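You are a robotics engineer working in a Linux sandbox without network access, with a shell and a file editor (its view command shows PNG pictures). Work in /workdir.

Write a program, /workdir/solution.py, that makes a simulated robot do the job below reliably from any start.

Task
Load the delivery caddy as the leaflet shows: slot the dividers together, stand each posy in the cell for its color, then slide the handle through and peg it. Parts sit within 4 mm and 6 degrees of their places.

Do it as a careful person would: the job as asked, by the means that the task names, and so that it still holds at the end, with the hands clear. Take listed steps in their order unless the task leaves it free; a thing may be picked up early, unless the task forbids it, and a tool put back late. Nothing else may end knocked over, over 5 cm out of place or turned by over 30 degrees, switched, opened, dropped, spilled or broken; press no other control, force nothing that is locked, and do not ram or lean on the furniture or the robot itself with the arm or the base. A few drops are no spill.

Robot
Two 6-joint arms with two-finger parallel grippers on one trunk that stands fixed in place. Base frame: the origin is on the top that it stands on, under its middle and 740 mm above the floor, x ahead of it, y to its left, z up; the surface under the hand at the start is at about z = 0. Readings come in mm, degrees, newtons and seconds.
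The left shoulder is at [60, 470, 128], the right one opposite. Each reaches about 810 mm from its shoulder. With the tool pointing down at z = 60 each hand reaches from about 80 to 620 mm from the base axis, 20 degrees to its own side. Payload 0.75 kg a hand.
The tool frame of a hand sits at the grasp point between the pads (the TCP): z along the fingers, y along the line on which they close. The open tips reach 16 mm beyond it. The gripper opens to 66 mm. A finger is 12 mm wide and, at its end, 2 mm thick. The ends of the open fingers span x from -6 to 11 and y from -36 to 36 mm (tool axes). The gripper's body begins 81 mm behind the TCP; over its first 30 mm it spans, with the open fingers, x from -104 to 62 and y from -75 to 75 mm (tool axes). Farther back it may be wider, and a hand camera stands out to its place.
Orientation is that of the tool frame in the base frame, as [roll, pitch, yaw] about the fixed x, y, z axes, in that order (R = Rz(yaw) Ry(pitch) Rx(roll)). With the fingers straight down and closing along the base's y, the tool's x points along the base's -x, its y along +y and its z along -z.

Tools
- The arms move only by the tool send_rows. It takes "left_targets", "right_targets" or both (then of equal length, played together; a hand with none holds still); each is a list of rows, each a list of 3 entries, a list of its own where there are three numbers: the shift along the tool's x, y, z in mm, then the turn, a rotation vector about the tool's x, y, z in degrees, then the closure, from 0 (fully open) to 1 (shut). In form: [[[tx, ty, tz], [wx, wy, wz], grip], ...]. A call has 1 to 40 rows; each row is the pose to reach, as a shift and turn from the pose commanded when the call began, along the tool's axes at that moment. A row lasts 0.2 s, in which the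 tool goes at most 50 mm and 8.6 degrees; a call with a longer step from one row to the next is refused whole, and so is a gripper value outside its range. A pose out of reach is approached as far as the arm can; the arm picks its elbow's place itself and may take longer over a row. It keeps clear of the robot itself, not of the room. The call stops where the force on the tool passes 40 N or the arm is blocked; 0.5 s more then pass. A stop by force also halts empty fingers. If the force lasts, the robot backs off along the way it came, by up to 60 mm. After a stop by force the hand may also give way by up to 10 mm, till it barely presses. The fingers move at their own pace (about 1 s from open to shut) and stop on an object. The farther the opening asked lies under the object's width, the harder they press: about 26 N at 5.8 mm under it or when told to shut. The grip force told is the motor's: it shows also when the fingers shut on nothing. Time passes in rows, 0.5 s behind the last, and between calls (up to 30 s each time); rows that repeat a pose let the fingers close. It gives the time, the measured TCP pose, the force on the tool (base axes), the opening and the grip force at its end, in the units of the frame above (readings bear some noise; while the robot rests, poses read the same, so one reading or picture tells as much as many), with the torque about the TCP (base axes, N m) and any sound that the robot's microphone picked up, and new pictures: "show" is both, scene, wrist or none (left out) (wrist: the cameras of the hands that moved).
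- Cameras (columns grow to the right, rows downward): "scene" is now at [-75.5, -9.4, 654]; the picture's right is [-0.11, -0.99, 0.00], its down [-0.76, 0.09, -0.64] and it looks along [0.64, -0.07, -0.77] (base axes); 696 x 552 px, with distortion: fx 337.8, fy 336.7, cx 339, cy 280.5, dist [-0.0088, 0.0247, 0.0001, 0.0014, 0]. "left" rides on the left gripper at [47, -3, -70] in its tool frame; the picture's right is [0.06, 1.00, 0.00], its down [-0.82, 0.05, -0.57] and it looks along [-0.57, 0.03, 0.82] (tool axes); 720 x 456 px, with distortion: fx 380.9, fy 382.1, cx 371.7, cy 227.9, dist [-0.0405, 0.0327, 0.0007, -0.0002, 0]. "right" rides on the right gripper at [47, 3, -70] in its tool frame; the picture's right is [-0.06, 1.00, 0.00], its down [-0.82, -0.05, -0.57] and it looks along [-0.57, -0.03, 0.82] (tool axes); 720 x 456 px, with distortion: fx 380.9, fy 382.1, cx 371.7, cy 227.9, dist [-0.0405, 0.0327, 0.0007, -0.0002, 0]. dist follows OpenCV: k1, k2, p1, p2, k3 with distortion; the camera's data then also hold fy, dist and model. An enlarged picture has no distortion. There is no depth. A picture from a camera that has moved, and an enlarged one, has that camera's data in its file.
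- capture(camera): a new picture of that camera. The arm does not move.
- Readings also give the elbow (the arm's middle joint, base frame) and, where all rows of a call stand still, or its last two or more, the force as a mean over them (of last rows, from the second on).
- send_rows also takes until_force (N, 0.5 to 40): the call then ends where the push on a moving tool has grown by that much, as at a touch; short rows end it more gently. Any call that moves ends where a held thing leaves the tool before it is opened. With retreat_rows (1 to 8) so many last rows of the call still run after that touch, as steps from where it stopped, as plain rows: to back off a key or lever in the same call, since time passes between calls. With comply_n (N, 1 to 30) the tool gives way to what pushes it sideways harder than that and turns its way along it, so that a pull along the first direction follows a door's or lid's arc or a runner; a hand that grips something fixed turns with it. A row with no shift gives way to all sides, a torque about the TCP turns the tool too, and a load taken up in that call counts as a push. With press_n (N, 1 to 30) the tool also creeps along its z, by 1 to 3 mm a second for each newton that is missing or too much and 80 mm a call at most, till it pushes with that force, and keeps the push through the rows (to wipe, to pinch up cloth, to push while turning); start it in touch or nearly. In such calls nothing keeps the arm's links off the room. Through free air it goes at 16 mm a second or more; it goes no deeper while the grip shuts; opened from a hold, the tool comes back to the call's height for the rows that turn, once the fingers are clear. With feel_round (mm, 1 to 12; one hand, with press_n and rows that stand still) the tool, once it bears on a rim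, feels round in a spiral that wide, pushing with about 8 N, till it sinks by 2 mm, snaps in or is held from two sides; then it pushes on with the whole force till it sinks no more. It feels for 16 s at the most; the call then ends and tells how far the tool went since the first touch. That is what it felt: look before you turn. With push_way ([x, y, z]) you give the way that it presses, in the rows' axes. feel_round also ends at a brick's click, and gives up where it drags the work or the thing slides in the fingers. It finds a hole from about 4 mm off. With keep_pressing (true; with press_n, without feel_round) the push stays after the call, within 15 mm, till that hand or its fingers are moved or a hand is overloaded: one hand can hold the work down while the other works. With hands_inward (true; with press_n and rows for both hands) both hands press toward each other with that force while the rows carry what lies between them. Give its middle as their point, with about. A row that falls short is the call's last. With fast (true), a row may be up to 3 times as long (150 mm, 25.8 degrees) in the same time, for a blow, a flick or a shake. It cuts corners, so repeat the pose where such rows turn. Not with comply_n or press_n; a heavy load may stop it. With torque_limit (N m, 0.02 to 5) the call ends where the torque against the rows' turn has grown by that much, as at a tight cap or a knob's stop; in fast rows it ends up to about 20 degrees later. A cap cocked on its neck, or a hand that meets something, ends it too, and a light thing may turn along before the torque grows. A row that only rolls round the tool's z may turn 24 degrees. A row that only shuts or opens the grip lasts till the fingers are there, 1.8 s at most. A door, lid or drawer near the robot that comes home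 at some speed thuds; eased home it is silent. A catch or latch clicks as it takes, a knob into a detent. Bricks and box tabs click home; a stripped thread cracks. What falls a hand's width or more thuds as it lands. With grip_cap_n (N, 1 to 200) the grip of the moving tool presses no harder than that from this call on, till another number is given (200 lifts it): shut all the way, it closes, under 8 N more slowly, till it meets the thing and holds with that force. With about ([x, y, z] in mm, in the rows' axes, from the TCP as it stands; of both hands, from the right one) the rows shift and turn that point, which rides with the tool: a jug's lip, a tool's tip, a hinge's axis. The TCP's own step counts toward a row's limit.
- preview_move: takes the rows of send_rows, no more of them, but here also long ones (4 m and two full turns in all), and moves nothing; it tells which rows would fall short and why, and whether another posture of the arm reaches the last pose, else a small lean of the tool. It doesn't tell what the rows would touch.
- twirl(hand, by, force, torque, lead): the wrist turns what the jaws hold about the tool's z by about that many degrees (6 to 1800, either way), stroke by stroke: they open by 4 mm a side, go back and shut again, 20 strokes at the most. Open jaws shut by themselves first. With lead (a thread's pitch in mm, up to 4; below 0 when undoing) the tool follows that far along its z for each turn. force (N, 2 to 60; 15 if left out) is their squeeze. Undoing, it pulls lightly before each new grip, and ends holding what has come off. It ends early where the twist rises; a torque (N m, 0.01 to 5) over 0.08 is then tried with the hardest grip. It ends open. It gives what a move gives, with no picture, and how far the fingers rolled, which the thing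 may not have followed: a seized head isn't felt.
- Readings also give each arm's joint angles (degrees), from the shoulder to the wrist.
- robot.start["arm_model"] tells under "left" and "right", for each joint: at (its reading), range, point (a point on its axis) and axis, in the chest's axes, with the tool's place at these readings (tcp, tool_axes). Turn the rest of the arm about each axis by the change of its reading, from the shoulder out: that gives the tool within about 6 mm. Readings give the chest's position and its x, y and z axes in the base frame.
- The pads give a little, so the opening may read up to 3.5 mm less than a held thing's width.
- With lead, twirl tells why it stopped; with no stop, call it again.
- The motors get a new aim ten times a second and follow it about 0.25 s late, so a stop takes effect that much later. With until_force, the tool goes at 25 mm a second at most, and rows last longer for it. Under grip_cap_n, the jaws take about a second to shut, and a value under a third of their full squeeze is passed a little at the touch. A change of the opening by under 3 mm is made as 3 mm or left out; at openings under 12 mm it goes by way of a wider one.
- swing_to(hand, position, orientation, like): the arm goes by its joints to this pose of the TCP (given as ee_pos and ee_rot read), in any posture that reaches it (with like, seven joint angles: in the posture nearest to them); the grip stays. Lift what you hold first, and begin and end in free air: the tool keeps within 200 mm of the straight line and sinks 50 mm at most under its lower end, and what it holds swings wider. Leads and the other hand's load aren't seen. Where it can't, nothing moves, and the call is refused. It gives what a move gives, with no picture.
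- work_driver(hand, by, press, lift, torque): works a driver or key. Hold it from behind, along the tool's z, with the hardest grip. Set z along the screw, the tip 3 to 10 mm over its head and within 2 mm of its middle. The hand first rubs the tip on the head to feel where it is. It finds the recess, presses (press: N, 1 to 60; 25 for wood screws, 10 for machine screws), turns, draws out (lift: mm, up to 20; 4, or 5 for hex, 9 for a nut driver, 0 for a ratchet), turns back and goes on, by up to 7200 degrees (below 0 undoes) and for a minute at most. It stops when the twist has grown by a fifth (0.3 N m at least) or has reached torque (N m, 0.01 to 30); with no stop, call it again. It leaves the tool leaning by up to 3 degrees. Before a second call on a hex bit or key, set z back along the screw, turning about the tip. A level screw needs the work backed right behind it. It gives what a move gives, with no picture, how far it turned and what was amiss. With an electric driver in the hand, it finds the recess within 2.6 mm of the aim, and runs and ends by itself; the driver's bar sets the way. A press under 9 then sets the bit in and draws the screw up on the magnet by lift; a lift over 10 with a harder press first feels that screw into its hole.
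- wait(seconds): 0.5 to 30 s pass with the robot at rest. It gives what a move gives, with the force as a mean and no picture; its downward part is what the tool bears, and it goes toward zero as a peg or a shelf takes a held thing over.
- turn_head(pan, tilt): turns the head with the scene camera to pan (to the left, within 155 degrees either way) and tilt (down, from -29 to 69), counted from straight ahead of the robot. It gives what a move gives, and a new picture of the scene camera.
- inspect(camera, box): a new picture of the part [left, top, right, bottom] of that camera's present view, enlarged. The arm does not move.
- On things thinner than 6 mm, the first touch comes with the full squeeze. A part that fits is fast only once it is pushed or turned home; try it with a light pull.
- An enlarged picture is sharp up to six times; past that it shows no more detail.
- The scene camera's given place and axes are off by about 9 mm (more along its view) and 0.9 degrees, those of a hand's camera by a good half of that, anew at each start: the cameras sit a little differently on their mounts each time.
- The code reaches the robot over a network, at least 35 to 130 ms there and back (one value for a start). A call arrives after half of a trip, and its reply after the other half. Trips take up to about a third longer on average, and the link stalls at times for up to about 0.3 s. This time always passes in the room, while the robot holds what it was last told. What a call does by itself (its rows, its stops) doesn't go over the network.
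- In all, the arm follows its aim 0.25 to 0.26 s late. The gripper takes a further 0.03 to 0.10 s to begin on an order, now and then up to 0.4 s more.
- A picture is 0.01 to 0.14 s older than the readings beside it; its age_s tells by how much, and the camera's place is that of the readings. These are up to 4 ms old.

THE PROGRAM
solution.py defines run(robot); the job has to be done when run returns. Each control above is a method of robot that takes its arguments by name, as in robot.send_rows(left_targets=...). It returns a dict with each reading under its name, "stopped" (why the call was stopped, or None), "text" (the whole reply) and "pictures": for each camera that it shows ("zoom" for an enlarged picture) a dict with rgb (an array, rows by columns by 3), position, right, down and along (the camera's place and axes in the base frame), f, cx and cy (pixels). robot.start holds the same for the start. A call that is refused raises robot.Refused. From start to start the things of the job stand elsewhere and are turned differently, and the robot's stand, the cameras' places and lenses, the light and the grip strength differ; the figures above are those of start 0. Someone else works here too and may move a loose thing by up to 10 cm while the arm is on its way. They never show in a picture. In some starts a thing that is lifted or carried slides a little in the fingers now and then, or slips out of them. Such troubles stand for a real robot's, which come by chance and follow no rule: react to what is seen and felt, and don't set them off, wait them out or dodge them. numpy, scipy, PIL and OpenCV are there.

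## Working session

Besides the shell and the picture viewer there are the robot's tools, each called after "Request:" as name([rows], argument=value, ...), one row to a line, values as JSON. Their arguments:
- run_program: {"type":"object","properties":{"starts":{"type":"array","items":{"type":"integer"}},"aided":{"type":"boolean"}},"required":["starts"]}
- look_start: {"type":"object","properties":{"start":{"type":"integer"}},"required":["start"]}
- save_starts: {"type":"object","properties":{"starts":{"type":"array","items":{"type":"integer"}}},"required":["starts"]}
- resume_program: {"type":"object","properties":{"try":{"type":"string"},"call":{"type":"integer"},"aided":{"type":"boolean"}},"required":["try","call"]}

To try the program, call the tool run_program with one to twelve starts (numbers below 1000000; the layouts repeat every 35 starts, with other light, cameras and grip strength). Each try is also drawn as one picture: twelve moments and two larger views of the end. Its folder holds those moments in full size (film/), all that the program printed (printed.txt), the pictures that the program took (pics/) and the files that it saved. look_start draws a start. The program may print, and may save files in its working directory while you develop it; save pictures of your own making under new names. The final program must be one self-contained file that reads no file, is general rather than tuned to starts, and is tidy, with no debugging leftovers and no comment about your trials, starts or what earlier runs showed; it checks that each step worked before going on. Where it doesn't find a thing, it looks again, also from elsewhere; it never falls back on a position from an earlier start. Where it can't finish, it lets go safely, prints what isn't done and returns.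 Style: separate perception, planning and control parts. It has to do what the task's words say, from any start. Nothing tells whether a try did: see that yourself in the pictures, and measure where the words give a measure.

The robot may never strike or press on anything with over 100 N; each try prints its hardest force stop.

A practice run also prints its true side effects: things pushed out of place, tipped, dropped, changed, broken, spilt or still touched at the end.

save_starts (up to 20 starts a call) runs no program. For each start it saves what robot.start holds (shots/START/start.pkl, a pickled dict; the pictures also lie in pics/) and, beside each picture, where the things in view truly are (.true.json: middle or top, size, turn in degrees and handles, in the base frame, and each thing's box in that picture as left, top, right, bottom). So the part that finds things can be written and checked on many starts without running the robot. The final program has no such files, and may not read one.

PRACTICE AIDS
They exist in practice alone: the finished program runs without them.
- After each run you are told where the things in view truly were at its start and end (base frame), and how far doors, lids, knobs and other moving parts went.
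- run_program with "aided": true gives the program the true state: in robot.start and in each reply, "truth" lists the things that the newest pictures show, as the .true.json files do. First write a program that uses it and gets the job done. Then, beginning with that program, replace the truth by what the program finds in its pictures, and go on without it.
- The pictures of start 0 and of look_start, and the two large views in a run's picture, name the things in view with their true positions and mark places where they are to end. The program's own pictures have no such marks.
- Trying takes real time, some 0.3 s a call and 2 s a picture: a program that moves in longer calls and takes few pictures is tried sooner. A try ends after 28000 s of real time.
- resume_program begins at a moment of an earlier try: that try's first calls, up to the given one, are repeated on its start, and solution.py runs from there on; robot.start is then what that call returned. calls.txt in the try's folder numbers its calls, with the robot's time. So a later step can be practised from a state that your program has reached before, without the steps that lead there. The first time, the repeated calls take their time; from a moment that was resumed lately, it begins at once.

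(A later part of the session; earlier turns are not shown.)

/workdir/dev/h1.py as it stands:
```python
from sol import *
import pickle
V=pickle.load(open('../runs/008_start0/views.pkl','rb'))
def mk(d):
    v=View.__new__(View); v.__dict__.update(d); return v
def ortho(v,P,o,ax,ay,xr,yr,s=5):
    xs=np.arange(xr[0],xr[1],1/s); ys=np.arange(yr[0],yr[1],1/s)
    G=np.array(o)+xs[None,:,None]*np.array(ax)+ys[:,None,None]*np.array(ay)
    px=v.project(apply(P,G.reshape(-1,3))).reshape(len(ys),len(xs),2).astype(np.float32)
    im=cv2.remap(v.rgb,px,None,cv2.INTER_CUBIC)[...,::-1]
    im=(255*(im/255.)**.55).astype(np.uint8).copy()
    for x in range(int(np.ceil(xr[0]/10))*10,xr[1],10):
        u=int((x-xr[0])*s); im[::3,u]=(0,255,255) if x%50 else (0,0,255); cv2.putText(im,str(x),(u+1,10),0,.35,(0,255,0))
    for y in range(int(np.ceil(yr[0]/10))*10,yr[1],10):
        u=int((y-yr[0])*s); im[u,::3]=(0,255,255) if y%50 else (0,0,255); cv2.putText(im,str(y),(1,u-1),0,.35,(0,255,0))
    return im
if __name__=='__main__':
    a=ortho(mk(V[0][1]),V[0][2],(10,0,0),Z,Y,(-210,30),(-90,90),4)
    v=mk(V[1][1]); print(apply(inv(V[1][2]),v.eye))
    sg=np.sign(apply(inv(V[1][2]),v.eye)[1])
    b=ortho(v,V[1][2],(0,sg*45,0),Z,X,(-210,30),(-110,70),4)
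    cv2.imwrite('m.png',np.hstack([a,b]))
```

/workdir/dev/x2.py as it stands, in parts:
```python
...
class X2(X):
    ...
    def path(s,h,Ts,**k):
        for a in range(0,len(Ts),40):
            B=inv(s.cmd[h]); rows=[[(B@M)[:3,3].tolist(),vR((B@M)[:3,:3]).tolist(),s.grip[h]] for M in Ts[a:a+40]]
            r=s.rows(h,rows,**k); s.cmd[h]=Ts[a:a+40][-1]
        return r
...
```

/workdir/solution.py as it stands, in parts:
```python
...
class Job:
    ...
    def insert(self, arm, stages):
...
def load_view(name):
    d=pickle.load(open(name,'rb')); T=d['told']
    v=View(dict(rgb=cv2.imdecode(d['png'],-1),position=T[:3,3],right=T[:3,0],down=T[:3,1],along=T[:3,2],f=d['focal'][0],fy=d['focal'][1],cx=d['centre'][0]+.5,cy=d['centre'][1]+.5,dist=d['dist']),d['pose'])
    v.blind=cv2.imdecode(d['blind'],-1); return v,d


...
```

```bash
cd /workdir; d=$(ls -d runs/*|tail -1); grep -v "stage\|find short" $d/out.txt | sed 's/  */ /g; s/\.0\b//g' | cut -c1-220; cd dev; cat > h7.py <<'E'
import sys; sys.path.insert(0,'/workdir')
from solution import *
from h1 import ortho
import glob
d=sorted(glob.glob('../runs/*'))[-1]
v,k=load_view(d+'/rib1.pkl'); a=ortho(v,k['caddy'],(-63,59,0),X,-Z,(-15,15),(-62,-5),14)
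v2,k=load_view(d+'/rib2.pkl')
b=np.vstack([cv2.convertScaleAbs(x.rgb[::-1,::-1,::-1],alpha=2) for x in (v,v2)])
cv2.imwrite('m.png',np.hstack([np.pad(a,((0,b.shape[0]-a.shape[0]),(0,0),(0,0))),b]))
E
python3 h7.py
```

```text
[ -0.4 -0.2 -0.6 1.9 3.5 -1.5 1.5 0.2 -12. -0. 0.7 -0.6 10.9 -1.9 -2.3 0.1 0.6 0. ] [1. 1.7 1.1 0.5 1.8 0.5 1.2]
[ 0.2 -0.3 0. -1.9 0.5 -0.1 1.8 0.4 -4.3 0.4 0.2 -0. -1. -3.1 -1.8 0.1 0.3 -0.1] [1. 1.1 0.6 0.8 0.8 1.2 0.8]
 find bar q0.94 n555 d [0.4 0.1 0.7 0. 0. 0.5] err [0.4 0.1 0.7] tilt 0 o 1
 grip 137.2 left [194.1 177.5 19.7] F [-0.5, 0.5, 4.2] o 17.5 26 
bar -153 0 5 200 [([201, 26, 29], 0)] [([201, 26, 60], 0)] [([201, 26, 91], 1)] [([201, 25, 93], 1)]
 find bar q0.95 n568 d [-0.5 0.2 -0.1 -0. -0. -0.1] err [-0.1 0.3 0.6] tilt 0 o 2
 grip 153.2 left [193.6 177.1 16.6] F [0.3, -0.5, 9.3] o 17.5 26.4 
bar -153 0 8 200 [([199, 27, 30], 0)] [([200, 26, 60], 0)] [([200, 26, 89], 0)] [([200, 26, 91], 0)]
 find bar q0.93 n644 d [-0.8 0.2 -0. 0. -0. -0. ] err [ 0.1 -0.5 0.6] tilt 0 o 3
 grip 172.5 left [193.3 180.6 19.1] F [0.6, 1.2, 7.6] o 17.4 26.3 
bar -153 15 5 200 [([200, 26, 29], 0)] [([199, 26, 58], 0)] [([198, 27, 89], 0)] [([199, 27, 91], 0)]
 find bar q0.95 n652 d [ 1.3 0.8 -0.2 0. 0. 0. ] err [ 0.5 -0.7 0.4] tilt 0 o 4
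 grip 191.6 left [195.5 179.6 19.3] F [-1.3, 3.5, 1.5] o 17.5 26.3 
bar -150 30 6 200 [([202, 27, 28], 0)] [([201, 28, 59], 0)] [([201, 28, 89], 0)] [([201, 27, 92], 0)]
 find bar q0.96 n665 d [ 0. -0.7 -0. 0. 0. -0.3] err [ 0.5 -0.3 0.3] tilt 0 o 5
 grip 211.8 left [196.2 179.5 18.6] F [-1, 4.8, 5.3] o 17.6 26.4 
bar -150 45 7 200 [([201, 26, 27], 0)] [([200, 26, 59], 0)] [([200, 27, 90], 0)] [([201, 26, 92], 1)]
 find bar q0.96 n646 d [ 2.6 -0.4 -0.2 0. -0. 0.3] err [1.1 0.3 0.1] tilt 0 o 6
 !! call 140 send_rows stopped in row 4 (left hand): the force on the tool passed its limit at 41 N (the readings are from after the stop); the commanded pose is now the measured one | []
Traceback (most recent call last):
 File "solution.py", line 1568, in run
 job.pick(bar,a,g,18); P=a.pose; B=bar.pose; print('bar',x,lean,over,force,end=' ')
 ~~~~~~~~^^^^^^^^^^^^
 File "solution.py", line 1391, in pick
 arm.settle(thing.pose @ grip, 1.2, tries=5)
 ~~~~~~~~~~^^^^^^^^^^^^^^^^^^^^^^^^^^^^^^^^^
 File "solution.py", line 1233, in settle
 self.glide(pose)
 ~~~~~~~~~~^^^^^^
 File "solution.py", line 1223, in glide
 self.follow(self.model.joints(between(self.pose, pose, np.arange(1, n + 1) / n)), rest, learn)
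 ~~~~~~~~~~~^^^^^^^^^^^^^^^^^^^^^^^^^^^^^^^^^^^^^^^^^^^^^^^^^^^^^^^^^^^^^^^^^^^^^^^^^^^^^^^^^^^
 File "solution.py", line 1493, in g
 r=f(self,*a,**k)
 File "solution.py", line 1201, in follow
 self.send(commands + commands[-1:] * rest)
 ~~~~~~~~~^^^^^^^^^^^^^^^^^^^^^^^^^^^^^^^^^
 File "solution.py", line 1180, in send
 raise Stopped(f"the {self.hand} arm stopped: {reply['stopped'] or 'out of reach'}")
<run_path>.Stopped: the left arm stopped: stopped in row 4 (left hand): the force on the tool passed its limit at 41 N (the readings are from after the stop); the commanded pose is now the measured one
done 140 43 218.62766456604004
```

View /workdir/dev/m.png

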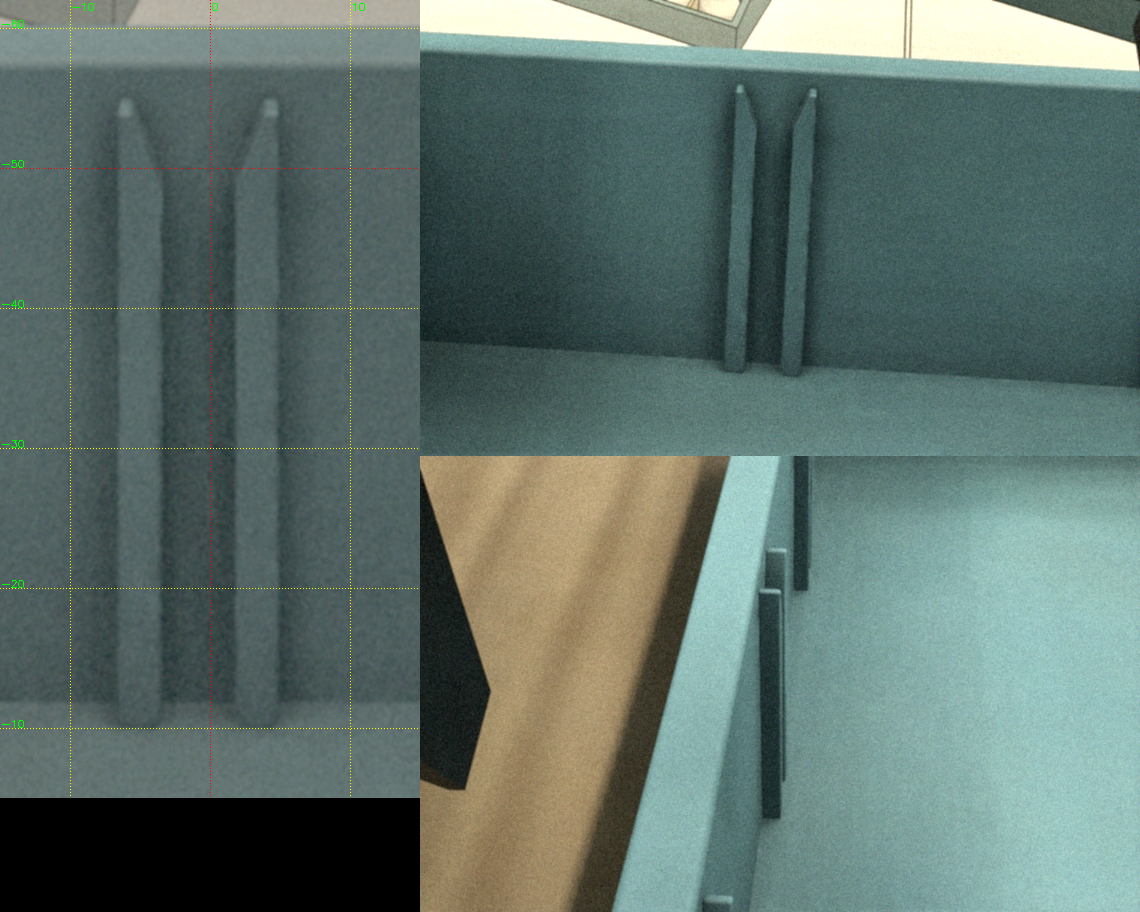

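```bash
cd /workdir/dev && wc -l src/*.py *.py && cat src/a_geometry.py src/b_kit.py src/c_robot.py
```

```text
   201 src/a_geometry.py
   101 src/b_kit.py
   135 src/c_robot.py
   210 src/d_vision.py
    46 src/e_calib.py
    62 src/f_detect.py
    67 src/f_scene.py
   296 src/g_plan.py
   207 src/h_control.py
   130 src/i_job.py
     5 build.py
    20 c1.py
    28 dbg.py
    29 e1.py
    22 e2.py
    30 e3.py
    29 f1.py
    27 f2.py
    26 f3.py
    13 f4.py
     7 f5.py
    28 g1.py
    15 g2.py
    22 h1.py
    15 h2.py
    18 h3.py
    14 h4.py
    25 h5.py
    23 h6.py
     9 h7.py
    35 kin.py
    13 mont.py
  1455 sol.py
    11 summ.py
    15 t1.py
    65 trace.py
   103 vis.py
    23 x2.py
    40 xlib.py
  3620 total
"""Loads the delivery caddy: dividers, posies, handle bar and pegs, in the leaflet's order.

Lengths are in mm and angles in degrees. Poses are 4x4 matrices in the world frame, which is the
base frame as the scene camera sees it, levelled so that the table is at z = 0.
"""
import itertools
from collections import namedtuple

import cv2
import numpy as np
from numpy.linalg import inv, norm
from scipy.ndimage import distance_transform_edt, map_coordinates
from scipy.optimize import least_squares
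from scipy.sparse.csgraph import dijkstra
from scipy.spatial import ConvexHull
from scipy.spatial.transform import Rotation

# ======================================================================================
# Geometry
# ======================================================================================
X, Y, Z = np.eye(3)
HANDS = ("left", "right")


class Setback(Exception):
    """A step did not go as planned; the scene has to be looked at again."""


def unit(v):
    v = np.asarray(v, float)
    return v / (norm(v, axis=-1, keepdims=True) + 1e-12)


def shift(*offset):
    pose = np.eye(4)
    pose[:3, 3] = np.ravel(offset)
    return pose


def turn(vector):
    pose = np.eye(4)
    pose[:3, :3] = cv2.Rodrigues(np.radians(np.asarray(vector, float)))[0]
    return pose


def turn_of(pose):
    return Rotation.from_matrix(pose[..., :3, :3]).as_rotvec(degrees=True)


def twist(six):
    """The pose for a shift (first three numbers) and a rotation vector (last three)."""
    return shift(six[:3]) @ turn(six[3:])


def twist_of(pose):
    return np.concatenate([pose[..., :3, 3], turn_of(pose)], axis=-1)


def apply(pose, points):
    """The points moved by a pose, or by each of many poses."""
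    offset = pose[:3, 3] if pose.ndim == 2 else pose[..., None, :3, 3]
    return np.asarray(points, float) @ np.swapaxes(pose[..., :3, :3], -1, -2) + offset


def flat_pose(x, y, yaw=0.0, z=0.0):
    return shift(x, y, z) @ turn(Z * yaw)


def heading(v):
    return np.degrees(np.arctan2(v[1], v[0]))


def angle_between(a, b):
    return np.degrees(np.arccos(np.clip(unit(a) @ unit(b), -1, 1)))


def between(a, b, fractions):
    """Poses on the straight way from pose a to pose b."""
    way, spin = b[:3, 3] - a[:3, 3], turn_of(inv(a) @ b)
    return np.array([shift(way * f) @ a @ turn(spin * f) for f in fractions])


def prism(polygon, axis, low, high):
    """Corners of a polygon that is drawn out along an axis."""
    return np.vstack([np.insert(np.array(polygon, float), axis, v, 1) for v in (low, high)])


def cuboid(x0, x1, y0, y1, z0, z1):
    return prism([(x0, y0), (x1, y0), (x1, y1), (x0, y1)], 2, z0, z1)


def prism_edges(corners):
    n = len(corners) // 2
    rims = [(corners[k + i], corners[k + (i + 1) % n]) for k in (0, n) for i in range(n)]
    return rims + [(corners[i], corners[i + n]) for i in range(n)]


def mirrored(half):
    """A polygon from its half with positive first coordinates."""
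    return list(half) + [(-a, b) for a, b in reversed(half)]


def circle(radius, z, n=24):
    a = np.arange(n) * 2 * np.pi / n
    return np.c_[radius * np.cos(a), radius * np.sin(a), np.full(n, float(z))]


def ring_edges(points):
    return list(zip(points, np.roll(points, 1, axis=0)))


class Shape:
    """A rigid model: edges for the cameras, convex pieces that hide what is behind them, and
    blocks (while it stands) and balls (x, y, z, radius; while it moves) for keeping clear."""

    def __init__(self, edges, pieces, blocks=(), balls=(), spacing=3.0):
        points, tangents = [np.zeros((0, 3))], [np.zeros((0, 3))]
        for a, b in np.array(edges, float):
            n = max(1, int(norm(b - a) / spacing))
            points.append(a + np.outer((np.arange(n) + 0.5) / n, b - a))
            tangents.append(np.tile(unit(b - a), (n, 1)))
        self.points, self.tangents = np.vstack(points), np.vstack(tangents)
        self.pieces = pieces
        self.corners = np.vstack(pieces)
        self.planes = [np.unique(ConvexHull(p).equations.round(4), axis=0) for p in pieces]
        self.blocks, self.balls = np.array(blocks, float), np.array(balls, float)
        reach = self.blocks[:, 3:6] + self.blocks[:, 6:7] * [1, 1, 0] + self.blocks[:, 7:]
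        self.low, self.high = (self.blocks[:, :3] - reach).min(0), (self.blocks[:, :3] + reach).max(0)

    def distance(self, points):
        """How far points of its own frame are from the shape; negative inside."""
        def join(a, b):
            return np.hypot(np.maximum(a, 0), np.maximum(b, 0)) + np.minimum(np.maximum(a, b), 0)
        x, y, z = np.moveaxis(np.abs(points[:, None] - self.blocks[:, :3]) - self.blocks[:, 3:6], -1, 0)
        return (join(join(x, y) - self.blocks[:, 6], z) - self.blocks[:, 7]).min(1)

    def edges_from(self, eye):
        return self.points, self.tangents

    def hides(self, points, eye, grown=-0.15):
        """Which points are hidden from the eye; all in the shape's own frame."""
        hidden = np.zeros(len(points), bool)
        for planes in self.planes:
            height = points @ planes[:, :3].T + planes[:, 3] - grown
            slope = (eye - points) @ planes[:, :3].T
            slope[np.abs(slope) < 1e-9] = 1e-9
            crossing = -height / slope
            enters = np.where(slope < 0, crossing, 0).max(1).clip(0, None)
            leaves = np.where(slope > 0, crossing, 1).min(1).clip(None, 1)
            hidden |= enters < leaves
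        return hidden


class TurnedShape(Shape):
    """A shape that is round about its z axis. Flanks are pairs of (radius, z)."""

    def __init__(self, rims, flanks, profiles, blocks, balls, spacing):
        edges = [e for r, z in rims for e in ring_edges(circle(r, z, max(12, int(6.3 * r / spacing))))]
        pieces = [np.vstack([circle(r, z, 16) for r, z in profile]) for profile in profiles]
        super().__init__(edges, pieces, blocks, balls, spacing)
        self.flanks, self.spacing = flanks, spacing

    def edges_from(self, eye):
        points, tangents = [self.points], [self.tangents]
        for (r0, z0), (r1, z1) in self.flanks:
            cosine = (r0 + (r1 - r0) / (z1 - z0) * (eye[2] - z0)) / (norm(eye[:2]) + 1e-9)
            if abs(cosine) >= 1:
                continue
            for a in np.arctan2(eye[1], eye[0]) + np.array([1, -1]) * np.arccos(cosine):
                out = np.array([np.cos(a), np.sin(a), 0])
                start, way = r0 * out + z0 * Z, (r1 - r0) * out + (z1 - z0) * Z
                n = max(1, int(norm(way) / self.spacing))
                points.append(start + np.outer((np.arange(n) + 0.5) / n, way))
                tangents.append(np.tile(unit(way), (n, 1)))
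        return np.vstack(points), np.vstack(tangents)


def block(*limits):
    """Middle, half sizes, and by how much it is rounded out sideways and all round."""
    low, high = np.array(limits[::2], float), np.array(limits[1::2], float)
    return np.r_[(low + high) / 2, np.abs(high - low) / 2, 0, 0]


def drum(radius, z0, z1):
    return np.r_[block(0, 0, 0, 0, z0, z1)[:6], radius, 0]


def globe(radius, z):
    return np.r_[block(0, 0, 0, 0, z, z)[:7], radius]


def fill(limits, radius, spacing):
    """Balls in a cuboid, the outer ones touching its faces."""
    spans = [sorted(limits[i:i + 2]) for i in (0, 2, 4)]
    ticks = [np.linspace(a + radius, b - radius, int(np.ceil((b - a - 2 * radius) / spacing)) + 1)
             if b - a > 2 * radius else [(a + b) / 2] for a, b in spans]
    return [(*centre, radius) for centre in itertools.product(*ticks)]


def boxy_shape(boxes, balls=()):
    return Shape([], [cuboid(*b) for b in boxes], [block(*b) for b in boxes], balls)


# ======================================================================================
# The kit. The caddy's frame has x along it to the robot's right and y across it, away.
# ======================================================================================
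FLOOR = 10.0                    # top of the caddy's floor
RIM = 57.0                      # top of its long walls
POST_INNER, POST_OUTER, POST_TOP = 126.0, 136.0, 174.0
PITCH = 63.0                    # from one short divider to the next
ROW = 31.5                      # from the long divider to the middle of a cell
HANDLE_HEIGHT = 152.0
DIVIDER_HEIGHT = 44.0
BAR_HALF, PEG_HOLE = 168.0, 146.0
SHANK = 26.0
POSY_HEIGHT = 124.0


def caddy_shape():
    edges, pieces, blocks = [], [cuboid(-136, 136, -70, 70, 0, FLOOR)], [block(-136, 136, -70, 70, 0, FLOOR)]
    outline = [(70, 2), (70, RIM), (20, 77), (20, 168), (14, POST_TOP)]
    eye = 9.75
    low, high = HANDLE_HEIGHT - eye, HANDLE_HEIGHT + eye
    for s in (1, -1):
        a, b = s * POST_INNER, s * POST_OUTER
        edges += prism_edges(prism(mirrored(outline), 0, a, b)) + prism_edges(cuboid(a, b, -eye, eye, low, high))
        pieces += [prism(mirrored(outline[:3]), 0, a, b), prism(mirrored([(20, high)] + outline[3:]), 0, a, b),
                   cuboid(a, b, -20, 20, 50, low), cuboid(a, b, eye, 20, 50, 168), cuboid(a, b, -eye, -20, 50, 168),
                   cuboid(-136, 136, s * 62, s * 70, 0, RIM - 0.5)]
        edges += [((-126, s * y, z), (126, s * y, z)) for y, z in ((70, 2), (70, RIM - 0.5), (62, RIM - 0.5), (62, FLOOR))]
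        edges += [((a, -62, FLOOR), (a, 62, FLOOR))] + [((a, y, FLOOR), (a, y, RIM)) for y in (62, -62)]
        blocks += [block(a, b, -20, 20, 0, POST_TOP), block(a, b, -70, 70, 0, 66), block(a, b, -45, 45, 0, 77),
                   block(-136, 136, s * 62, s * 70, 0, RIM)]
    return Shape(edges, pieces, blocks)


def divider_shape(half, notches, up):
    """Its frame is in the middle of the lower edge, x along it. Notches open upward or downward."""
    notched = [(x + dx, z) for x in notches
               for dx, z in ((-4.6, 44), (-2.6, 40), (-2.6, 22), (2.6, 22), (2.6, 40), (4.6, 44))]
    outline = [(x, z if up else 44 - z) for x, z in [(half, 0), (-half, 0), (-half, 44)] + notched + [(half, 44)]]
    cuts = [-half - 2.6] + list(notches) + [half + 2.6]
    pieces = [cuboid(a + 2.6, b - 2.6, -2, 2, 0, 44) for a, b in zip(cuts, cuts[1:])]
    pieces.append(cuboid(-half, half, -2, 2, 0 if up else 44, 22))
    balls = [(x, 0, z, 2) for x in np.linspace(2 - half, half - 2, int(half / 6)) for z in (2, 22, 42)]
    return Shape(prism_edges(prism(outline, 1, -2, 2)), pieces, [block(-half, half, -2, 2, 0, 44)], balls, 2.0)


def bar_shape():
    """Its frame is in its middle, x along it, z along the peg holes."""
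    body, tips = (prism(mirrored([(r, -r), (r, r)]), 0, -x, x) for r, x in ((9, BAR_HALF - 9), (6, BAR_HALF)))
    edges = prism_edges(body)[8:] + prism_edges(tips)[:8] + list(zip(body, tips))
    for x, z in itertools.product((PEG_HOLE, -PEG_HOLE), (9, -9)):
        edges += ring_edges(circle(5.3, z) + x * X)
    balls = [(x, y, z, 3) for x in np.linspace(-165, 165, 25) for y in (6, -6) for z in (6, -6)]
    return Shape(edges, [np.vstack([body, tips])], [block(-BAR_HALF, BAR_HALF, -9, 9, -9, 9)], balls)


def peg_shape():
    """Its frame is under the head; the shank points along -z."""
    head, shank = [(8, 0), (8, 20)], [(2, -SHANK), (4, 6 - SHANK), (4, 0)]
    return TurnedShape(head + shank[:1], [head, shank[:2], shank[1:]], [head, shank],
                       [drum(8, 0, 20), drum(4, -SHANK, 0)],
                       [(0, 0, 12, 8), (0, 0, 8, 8), (0, 0, -6, 4), (0, 0, -14, 4), (0, 0, -22, 4)], 1.0)


def posy_shape():
    """Its frame is under the vase."""
    body, neck = [(24, 0), (26, 2), (26, 43), (14, 60)], [(14, 60), (14, 76)]
    lip, rose = [(16, 77), (16, 80)], [(14, 80), (21, 100), (22, 114), (15, POSY_HEIGHT)]
    balls = [(0, 0, 27, 26), (0, 0, 66, 16), (0, 0, 103, 21)] + [(*p, 8) for z in (8, 37) for p in circle(18, z, 10)]
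    return TurnedShape([(25.6, 1.2), (25.8, 43), (16, 79)], [body[1:3], body[2:], neck], [body, neck, lip, rose],
                       [drum(26, 0, 46), drum(19, 0, 54), drum(16, 0, 88), globe(21, 104)], balls, 2.0)


def rack_shape():
    """Its frame is on the table under the middle of the long divider's groove."""
    rails = [(2.6, 13), (-33.4, -2.6), (-69.4, -38.6), (-86, -74.6)]
    pieces = [cuboid(-135, 135, a, b, 6, 16) for a, b in rails] + [cuboid(-135, 135, -86, 13, 0, 6)]
    blocks = [block(-135, 135, a, b, 0, 16) for a, b in rails] + [block(-135, 135, -86, 13, 0, 6)]
    return Shape([e for p in pieces for e in prism_edges(p)], pieces, blocks, spacing=5.0)


SHAPES = {"caddy": caddy_shape(), "long divider": divider_shape(125.5, (-PITCH, 0, PITCH), True),
          "short divider": divider_shape(61.5, (0,), False), "bar": bar_shape(), "peg": peg_shape(),
          "posy": posy_shape(), "rack": rack_shape()}


class Thing:
    """Something on the table or in a hand, where it was last seen."""

    def __init__(self, kind, pose, colour=None, shape=None):
        self.kind, self.pose, self.colour = kind, pose, colour
        self.shape = shape or SHAPES[kind]
        self.seat = None            # its pose in the caddy's frame, once it is put in

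    @property
    def position(self):
        return self.pose[:3, 3]

    def __str__(self):
        return f"{self.colour} {self.kind}" if self.colour else self.kind


# ======================================================================================
# The robot's model
# ======================================================================================
UPPER_ARM, FOREARM, HAND = np.array([59.55, 0.0, 300.0]), 300.0, 199.74
FULL_OPENING = 66.0
PAD_X = 2.5                     # the middle of the pads along the tool's x


def finger_shape(side):
    """Its frame is the tool's, shifted by half the opening. Sections: z, x from, x to, y from, y to."""
    sections = np.array([(16, -3, 8, 0, 2), (-42, -24, 23.5, 5.5, 26), (-55, -28, 28, 6.3, 27.5), (-72, -22, 22, 6.5, 27.5)])
    corners = [[(x, side * y, z) for x in (x0, x1) for y in (y0, y1)] for z, x0, x1, y0, y1 in sections]
    balls, blocks = [], []
    for z in (15, 11, 6, 0, -8, -17, -27, -38, -49, -60):
        x0, x1, y0, y1 = (np.interp(-z, -sections[:, 0], column) for column in sections.T[1:])
        radius = (y1 - y0) / 2
        balls += [(x, side * (y0 + radius), z, radius) for x in np.linspace(x0 + 0.7 * radius, x1 - 0.7 * radius, 3)]
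        blocks.append(block(x0, x1, side * y0, side * y1, z - 11, z + 1))
    return Shape([], [np.array(a + b) for a, b in zip(corners, corners[1:])], blocks, balls)


def hand_shape():
    rail, camera, housing = (-23, 27, -75, 75, -104, -73), (20, 62, -11, 11, -94, -70), (-106, -56, -22, 22, -135, -90)
    neck, wrist = (-58, 20, -19, 19, -135, -100), (-28, 28, -28, 28, -215, -135)
    bracket = (-39, -20, -19, 19, -104, -79)
    balls = (fill(rail, 12, 26) + fill(camera, 12, 20) + fill(housing, 15, 22) + fill(bracket, 13, 20)
             + fill(neck, 22, 36) + fill(wrist, 33, 30))
    return boxy_shape([rail, camera, housing, neck, wrist, bracket], balls)


FINGERS = {side: finger_shape(side) for side in (1, -1)}
HAND_BODY = hand_shape()
FOREARM_BODY = boxy_shape([(-26, 26, -50, 50, -25, 70), (-22, 22, -22, 22, 0, 230), (-30, 30, -32, 32, 200, 320)],
                          fill((0, 0, 0, 0, 60, 330), 38, 45))
UPPER_ARM_BODY = boxy_shape([(-22, 22, -50, 50, -25, 80), (-16, 16, -24, 24, 0, 300), (-22, 80, -48, 48, 250, 325)])
ARM_FOOT = Shape([], [np.vstack([circle(r, z, 16) for z in (0, top)]) for r, top in ((122, 14), (82, 90))],
                 [drum(118, 0, 14), drum(80, 0, 90), drum(60, 0, 260)])
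CAMERA_POLE = Shape([], [np.vstack([circle(56, 0), circle(56, 12)]), cuboid(-150, 34, -32, 32, 0, 60)],
                    [drum(54, 0, 12), block(-60, 34, -32, 32, 0, 60), block(-200, 22, -24, 24, 0, 700)])


def rotations(axis, degrees):
    c, s = np.cos(np.radians(degrees)), np.sin(np.radians(degrees))
    i, j = (axis + 1) % 3, (axis + 2) % 3
    r = np.zeros(np.shape(degrees) + (4, 4)) + np.eye(4)
    r[..., i, i], r[..., j, j], r[..., i, j], r[..., j, i] = c, c, -s, s
    return r


def pointing(yaw=0.0, lean=0.0):
    """Fingers down with the hand's camera looking toward yaw; a lean swings the tips that way."""
    return rotations(2, yaw) @ rotations(1, -np.asarray(lean)) @ np.diag([-1.0, 1, -1, 1])


def hand_parts(tool, opening):
    fingers = [Thing("finger", tool @ shift(0, side * opening / 2, 0), shape=FINGERS[side]) for side in FINGERS]
    return fingers + [Thing("hand", tool, shape=HAND_BODY)]


class ArmModel:
    """Kinematics of one arm, with what its camera has shown about the errors of the readings.
    Joint angles and poses may come singly or in arrays."""

    SPREAD = np.array([1, 0.5, 0.5, 2.5, 2.5, 1.5, 3, 3, 6, 1, 1, 1, 15, 15, 6, 0.6, 0.6, 1.2])

    def __init__(self, hand, camera_in_tool):
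        self.side = 1 if hand == "left" else -1
        self.shoulder = np.array([60.0, 470.0 * self.side, 128.0])
        self.parked = shift(self.shoulder + (150, 0, 180)) @ pointing()
        self.nominal_camera = camera_in_tool
        self.set_errors(np.zeros(18))

    def set_errors(self, errors):
        """Six joint offsets, then the twists of the camera's mount and of the arm's base."""
        self.errors = errors
        self.camera = self.nominal_camera @ twist(errors[6:12])
        self.base = shift(300, 0, 0) @ twist(errors[12:]) @ shift(-300, 0, 0)

    def chain(self, q):
        """Poses of the upper arm, the forearm and the tool as the robot itself reckons them."""
        q = np.moveaxis(np.asarray(q, float), -1, 0)
        upper = shift(self.shoulder) @ rotations(2, -self.side * q[0]) @ rotations(1, q[1])
        fore = upper @ shift(UPPER_ARM) @ rotations(1, q[2])
        wrist = rotations(2, -self.side * q[3]) @ rotations(1, q[4]) @ rotations(2, -self.side * q[5])
        return upper, fore, fore @ shift(FOREARM * Z) @ wrist @ shift(HAND * Z)

    def solve(self, tool):
        """Joint angles for tool poses as the robot reckons them; NaN where out of reach."""
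        w = tool[..., :3, 3] - tool[..., :3, 2] * HAND - self.shoulder
        upper, crank = norm(UPPER_ARM), np.arctan2(UPPER_ARM[0], UPPER_ARM[2])
        cosine = ((w ** 2).sum(-1) - upper ** 2 - FOREARM ** 2) / (2 * upper * FOREARM)
        bend = np.where(np.abs(cosine) <= 1, np.arccos(np.clip(cosine, -1, 1)), np.nan)
        waist = np.degrees(np.arctan2(w[..., 1], w[..., 0]))
        lift = np.degrees(np.arctan2(norm(w[..., :2], axis=-1), w[..., 2]) - crank
                          - np.arctan2(FOREARM * np.sin(bend), upper + FOREARM * cosine))
        bend = np.degrees(bend + crank)
        m = np.swapaxes(rotations(2, waist) @ rotations(1, lift + bend), -1, -2) @ tool
        roll, spin = np.arctan2(m[..., 1, 2], m[..., 0, 2]), np.arctan2(m[..., 2, 1], -m[..., 2, 0])
        pitch = np.arccos(np.clip(m[..., 2, 2], -1, 1))
        return np.stack([-self.side * waist, lift, bend, *np.degrees([-self.side * roll, pitch, -self.side * spin])], -1)

    def tool(self, q):
        """Where the tool truly is at these joint readings."""
        return self.base @ self.chain(q + self.errors[:6])[2]

    def joints(self, pose):
        """The joint readings at which the tool truly is at the pose."""
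        return self.solve(inv(self.base) @ pose) - self.errors[:6]

    def joints_of_picture(self, told_camera):
        return self.solve(told_camera @ inv(self.nominal_camera))

    def parts(self, q, opening):
        """Fingers, hand, forearm and upper arm, each as a thing."""
        upper, fore, tool = (self.base @ link for link in self.chain(q + self.errors[:6]))
        return hand_parts(tool, opening) + [Thing("forearm", fore, shape=FOREARM_BODY),
                                            Thing("upper arm", upper, shape=UPPER_ARM_BODY)]

    def foot(self):
        return Thing("foot", self.base @ shift(self.shoulder * [1, 1, 0]), shape=ARM_FOOT)

    def friction(self, q):
        """Middle and half width of the band of (command - reading) in which each joint rests."""
        _, fore, tool = self.chain(q)
        out = rotations(2, -self.side * np.asarray(q)[..., 0])[..., :3, 0]
        masses = fore[..., :3, 3], (tool @ [0, 0, -HAND, 1])[..., :3], (tool @ [0, 0, 95 - HAND, 1])[..., :3]
        e, w, g = (((p - self.shoulder) * out).sum(-1) / 100 for p in masses)
        shoulder_load, elbow_load = 0.87 * e + 0.48 * w + 0.74 * g, 0.48 * (w - e) + 0.74 * (g - e)
        middle, half = np.zeros(np.shape(q)), np.ones(np.shape(q)) * [0.17, 0.48, 0.17, 0.16, 0.21, 0.12]
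        middle[..., 1], middle[..., 2] = -0.2 - 0.16 * shoulder_load, -0.125 * elbow_load
        half[..., 1] += 0.097 * np.abs(shoulder_load)
        half[..., 2] += 0.092 * np.abs(elbow_load)
        return middle, half
```

```bash
cd /workdir/dev && cat src/d_vision.py src/e_calib.py
```

```text
# ======================================================================================
# Perception: pictures, and fitting a shape's edges to them
# ======================================================================================
def told_pose(picture):
    u, _, vt = np.linalg.svd(np.array([picture["right"], picture["down"], picture["along"]]).T)
    pose = shift(picture["position"])
    pose[:3, :3] = u @ vt
    return pose


class View:
    """A picture with its lens and the true pose of its camera."""

    DIRECTIONS = 8

    def __init__(self, picture, pose):
        self.rgb, self.pose, self.told = np.asarray(picture["rgb"]), pose, told_pose(picture)
        self.size = np.array(self.rgb.shape[1::-1])
        self.focal = np.array([picture["f"], picture.get("fy", picture["f"])])
        self.centre = np.array([picture["cx"], picture["cy"]]) - 0.5
        self.dist = np.array(picture.get("dist", np.zeros(5)), float)
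        self.log = cv2.GaussianBlur(np.log(self.rgb.astype(np.float32) + 12), (0, 0), 0.8)
        self.blind = np.zeros(self.rgb.shape[:2], np.uint8)
        self._distances = None

    @property
    def eye(self):
        return self.pose[:3, 3]

    def depth(self, points):
        return (points - self.eye) @ self.pose[:3, 2]

    def project(self, points):
        local = (np.asarray(points, float) - self.eye) @ self.pose[:3, :3]
        x, y = np.moveaxis(local[..., :2] / np.maximum(local[..., 2:], 2), -1, 0)
        r = np.minimum(x * x + y * y, 3)
        k1, k2, p1, p2, k3 = self.dist
        gain = 1 + r * (k1 + r * (k2 + r * k3)) + 2 * p1 * np.clip(y, -2, 2) + 2 * p2 * np.clip(x, -2, 2)
        return np.stack([x * gain + p2 * r, y * gain + p1 * r], -1) * self.focal + self.centre

    def rays(self, pixels):
        seen = (np.asarray(pixels, float).reshape(-1, 1, 2) - self.centre) / self.focal
        straight = cv2.undistortPoints(seen, np.eye(3), self.dist)[:, 0]
        return unit(np.c_[straight, np.ones(len(straight))]) @ self.pose[:3, :3].T

    def on_level(self, pixels, z):
        rays = self.rays(pixels)
        return self.eye + rays * ((z - self.eye[2]) / np.minimum(rays[:, 2:], -1e-3))

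    def at(self, image, pixels):
        u, v = np.moveaxis(np.clip(np.rint(pixels), 0, self.size - 1).astype(int), -1, 0)
        return image[v, u]

    def shows(self, points, others=()):
        """Which points are in the picture, and hidden neither by the robot nor by other things."""
        pixels = self.project(points)
        shown = (self.depth(points) > 15) & ((pixels > 3) & (pixels < self.size - 4)).all(-1)
        shown &= self.at(self.blind, pixels) == 0
        for other in others:
            corners = apply(other.pose, other.shape.corners)
            near = shown.copy()
            if self.depth(corners).min() > 15:
                box = self.project(corners)
                near &= ((pixels > box.min(0) - 15) & (pixels < box.max(0) + 15)).all(-1)
            if near.any():
                back = inv(other.pose)
                shown[near] = ~other.shape.hides(apply(back, points[near]), apply(back, self.eye), grown=0.4)
        return shown

    def cover(self, corners, rim, mask):
        """Marks in the mask what a convex piece hides, and a rim of pixels round it."""
        depth = self.depth(corners) - 12
        ahead = depth > 0
        if ahead.any():
            cuts = [a + (b - a) * da / (da - db) for a, da in zip(corners[ahead], depth[ahead])
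                    for b, db in zip(corners[~ahead], depth[~ahead])]
            corners = np.vstack([corners[ahead]] + cuts)
            hull = cv2.convexHull(np.clip(self.project(corners), -9000, 9000).astype(np.int32))
            cv2.fillConvexPoly(mask, hull, 1)
            cv2.polylines(mask, [hull], True, 1, max(1, int(2 * rim)))

    def edge_distances(self):
        """For each direction, how far every pixel is from an edge that faces about that way."""
        if self._distances is None:
            smooth = cv2.GaussianBlur(self.log, (0, 0), 0.8)
            gx, gy = cv2.Sobel(smooth, -1, 1, 0), cv2.Sobel(smooth, -1, 0, 1)
            edges = cv2.Canny((gx * 125).astype(np.int16), (gy * 125).astype(np.int16), 14, 26, L2gradient=True) > 0
            doubled = np.arctan2(2 * (gx * gy).sum(2), (gx * gx - gy * gy).sum(2))
            self._distances = np.array([
                cv2.distanceTransform((~(edges & (np.cos(doubled - a) > 0.75))).astype(np.uint8), cv2.DIST_L2, 3)
                for a in np.arange(self.DIRECTIONS, dtype=np.float32) * 2 * np.pi / self.DIRECTIONS])
        return self._distances

    def edge_support(self, pixels, normals, tolerance):
        """From 0 to 1: how near each pixel is to an edge with that normal."""
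        direction = np.rint(np.arctan2(normals[..., 1], normals[..., 0]) / np.pi * self.DIRECTIONS).astype(int)
        u, v = np.moveaxis(np.clip(np.rint(pixels), 0, self.size - 1).astype(int), -1, 0)
        return np.maximum(0, 1 - np.minimum(self.edge_distances()[direction % self.DIRECTIONS, v, u], 999) / tolerance)

    def nearest_edges(self, pixels, normals, span):
        """Offset along each normal to the likeliest edge within the span, and that edge's weight."""
        steps = np.arange(-span - 2, span + 3)
        profile = 0
        for aside in (-1.5, 0, 1.5):
            xy = ((pixels + aside * normals[:, ::-1] * [-1, 1])[:, None] + steps[:, None] * normals[:, None])
            profile = profile + cv2.remap(self.log, xy.astype(np.float32), None, cv2.INTER_LINEAR,
                                          borderMode=cv2.BORDER_REPLICATE) / 3
        slope = norm(profile[:, 2:] - profile[:, :-2], axis=2) / 2
        mid, steps = slope[:, 1:-1], steps[2:-2]
        peaks = (mid >= slope[:, :-2]) & (mid >= slope[:, 2:]) & (mid > 0.022)
        score = peaks * np.minimum(mid, 0.12) * np.exp(-0.5 * (steps / (0.6 * span)) ** 2)
        i, j = np.arange(len(score)), score.argmax(1)
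        a, b, c = slope[i, j], slope[i, j + 1], slope[i, j + 2]
        offset = steps[j] + np.clip(0.5 * (a - c) / np.minimum(a - 2 * b + c, -1e-9), -1, 1)
        return offset, (score[i, j] > 0) * np.minimum(b / 0.08, 1)


class Outline:
    """The edge points of a shape that a view shows, and how they move with a twist about a pivot."""

    def __init__(self, view, shape, pose, pivot, others):
        eye = apply(inv(pose), view.eye)
        points, tangents = shape.edges_from(eye)
        facing = ~shape.hides(points, eye)
        points, tangents = apply(pose, points[facing]), tangents[facing] @ pose[:3, :3].T
        shown = view.shows(points, others)
        self.view, self.share = view, shown.mean() if len(shown) else 0.0
        self.points, tangents = points[shown], tangents[shown]
        self.pixels = view.project(self.points)
        self.normals = unit(view.project(self.points + 0.1 * tangents) - self.pixels)[:, ::-1] * [-1, 1]
        axes, arms = pivot[:3, :3].T, self.points - pivot[:3, 3]
        motions = list(axes) + [np.radians(np.cross(axis, arms)) for axis in axes]
        self.motion = np.stack([view.project(self.points + 0.01 * m) - self.pixels for m in motions], -1) / 0.01


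class Fit:
    """A pose found in pictures: the share of shown edge points that lie on edges, their number,
    the share of the outline in sight, and the information on a twist about the pivot."""

    def __init__(self, pose, quality=0.0, count=0, share=0.0, information=None):
        self.pose, self.quality, self.count, self.share, self.information = pose, quality, count, share, information

    def good(self, quality=0.6, count=30):
        return self.quality >= quality and self.count >= count


def likely_twists(outlines, spread, how_many=3):
    """A coarse-to-fine random search for the twists that bring the outlines onto edges."""
    random = np.random.default_rng(0)
    picks = [(o, slice(None, None, max(1, len(o.pixels) * len(outlines) // 220))) for o in outlines]
    motion = np.vstack([o.motion[pick] for o, pick in picks])
    effect = np.einsum("nij,nik->jk", motion, motion) / len(motion)
    step = 1.3 * np.sqrt(np.diag(effect) @ spread ** 2)
    best = np.zeros((1, 6))
    for level in itertools.count():
        scatter = np.linalg.cholesky(inv(np.diag((1.3 * spread) ** -2.0) + (level > 0) * 2 * effect / step ** 2))
        tried = np.vstack([best, best[random.integers(len(best), size=1200)] + random.normal(size=(1200, 6)) @ scatter.T])
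        tolerance = max(2.5, 0.6 * step)
        score = sum(o.view.edge_support(o.pixels[pick] + np.tensordot(tried, o.motion[pick], (1, 2)),
                                        o.normals[pick], tolerance).sum(1) for o, pick in picks) / len(motion)
        tried = tried[np.argsort(0.004 * ((tried / spread) ** 2).sum(1) - score)[:200]]
        best = []
        while len(tried) and len(best) < 6:
            best.append(tried[0])
            apart = tried - tried[0]
            tried = tried[((apart @ effect) * apart).sum(1) > max(3.0, 0.3 * step) ** 2]
        best = np.array(best)
        if step < 3.5:
            return best[:how_many]
        step *= 0.55


def refine(views, shape, pose, spread, pivot, others, offset, spans=(5, 4, 3, 2)):
    """Robust Gauss-Newton steps from the pose twisted by the offset."""
    carried, prior = inv(pivot) @ pose, np.diag(spread ** -2.0)
    for span in spans:
        moved = pivot @ twist(offset)
        outlines = [o for o in (Outline(v, shape, moved @ carried, moved, others) for v in views) if len(o.pixels)]
        if not outlines:
            return Fit(pose)
        found = [o.view.nearest_edges(o.pixels, o.normals, span) for o in outlines]
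        gap, strength = (np.concatenate(part) for part in zip(*found))
        slopes = np.vstack([np.einsum("ni,nij->nj", o.normals, o.motion) for o in outlines])
        change = np.zeros(6)
        for _ in range(5):
            weight = 0.3 * strength / (1 + ((gap - slopes @ change) / (0.35 * span)) ** 2) ** 2
            information = slopes.T @ (slopes * weight[:, None])
            change = np.linalg.solve(information + prior, slopes.T @ (weight * gap) - prior @ offset)
        offset = twist_of(twist(offset) @ twist(change))
    on_edge = (strength > 0) & (np.abs(gap - slopes @ change) < 1.3)
    return Fit(pivot @ twist(offset) @ carried, on_edge.mean(), int(on_edge.sum()),
               max(o.share for o in outlines), information + prior)


def locate(views, shape, pose, spread, others=(), pivot=None):
    """Finds the shape near the pose. The spread is that of a twist about the pivot, which unless
    given has the world's axes and lies at the shape's origin."""
    spread = np.maximum(np.array(spread, float), 1e-3)
    pivot = shift(pose[:3, 3]) if pivot is None else pivot
    outlines = [o for o in (Outline(v, shape, pose, pivot, others) for v in views) if len(o.pixels) > 8]
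    if not outlines:
        return Fit(pose)
    fits = [refine(views, shape, pose, spread, pivot, others, t) for t in likely_twists(outlines, spread)]

    def merit(fit):
        away = twist_of(inv(pivot) @ fit.pose @ inv(pose) @ pivot) / spread
        return fit.quality * fit.count / (fit.count + 15) - 0.004 * away @ away
    return max(fits, key=merit)


# ======================================================================================
# Perception: where the cameras and the hands truly are
# ======================================================================================
def camera_from_caddy(view, caddy, spread, others=()):
    """Finds the view's camera from the caddy; the fit's pose is that of the camera."""
    fit = locate([view], caddy.shape, caddy.pose, spread, others, pivot=view.pose)
    fit.pose = caddy.pose @ inv(fit.pose) @ view.pose
    return fit


class Calibration:
    """Collects true poses of a hand's camera and solves for the errors of the arm's readings."""

    MODEL_NOISE = np.array([0.25, 0.25, 0.3, 0.05, 0.05, 0.05])

    def __init__(self, model):
        self.model, self.sightings = model, []
        self.covariance = np.diag(ArmModel.SPREAD ** 2)

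    def add(self, view, fit):
        whitener = np.linalg.cholesky(inv(inv(fit.information) + np.diag(self.MODEL_NOISE ** 2))).T
        self.sightings.append((self.model.joints_of_picture(view.told), fit.pose, whitener))
        solution = least_squares(self.residuals, self.model.errors, x_scale=ArmModel.SPREAD)
        self.model.set_errors(solution.x)
        self.covariance = inv(solution.jac.T @ solution.jac)

    def misfits(self):
        joints, seen, whiteners = (np.array(column) for column in zip(*self.sightings))
        return np.einsum("nij,nj->ni", whiteners, twist_of(inv(seen) @ self.model.tool(joints) @ self.model.camera))

    def residuals(self, errors):
        self.model.set_errors(errors)
        misfits = self.misfits()
        return np.r_[errors / ArmModel.SPREAD, (misfits / (1 + (misfits ** 2).sum(1, keepdims=True) / 25) ** 0.35).ravel()]

    def doubt(self, q):
        """The spread of the camera's twist that is still to be expected at these joint readings."""
        errors = self.model.errors
        back, variance = inv(self.model.tool(q) @ self.model.camera), 0
        for change in np.linalg.cholesky(self.covariance).T:
            self.model.set_errors(errors + change)
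            variance = variance + twist_of(back @ self.model.tool(q) @ self.model.camera) ** 2
        self.model.set_errors(errors)
        return np.sqrt(variance)
```

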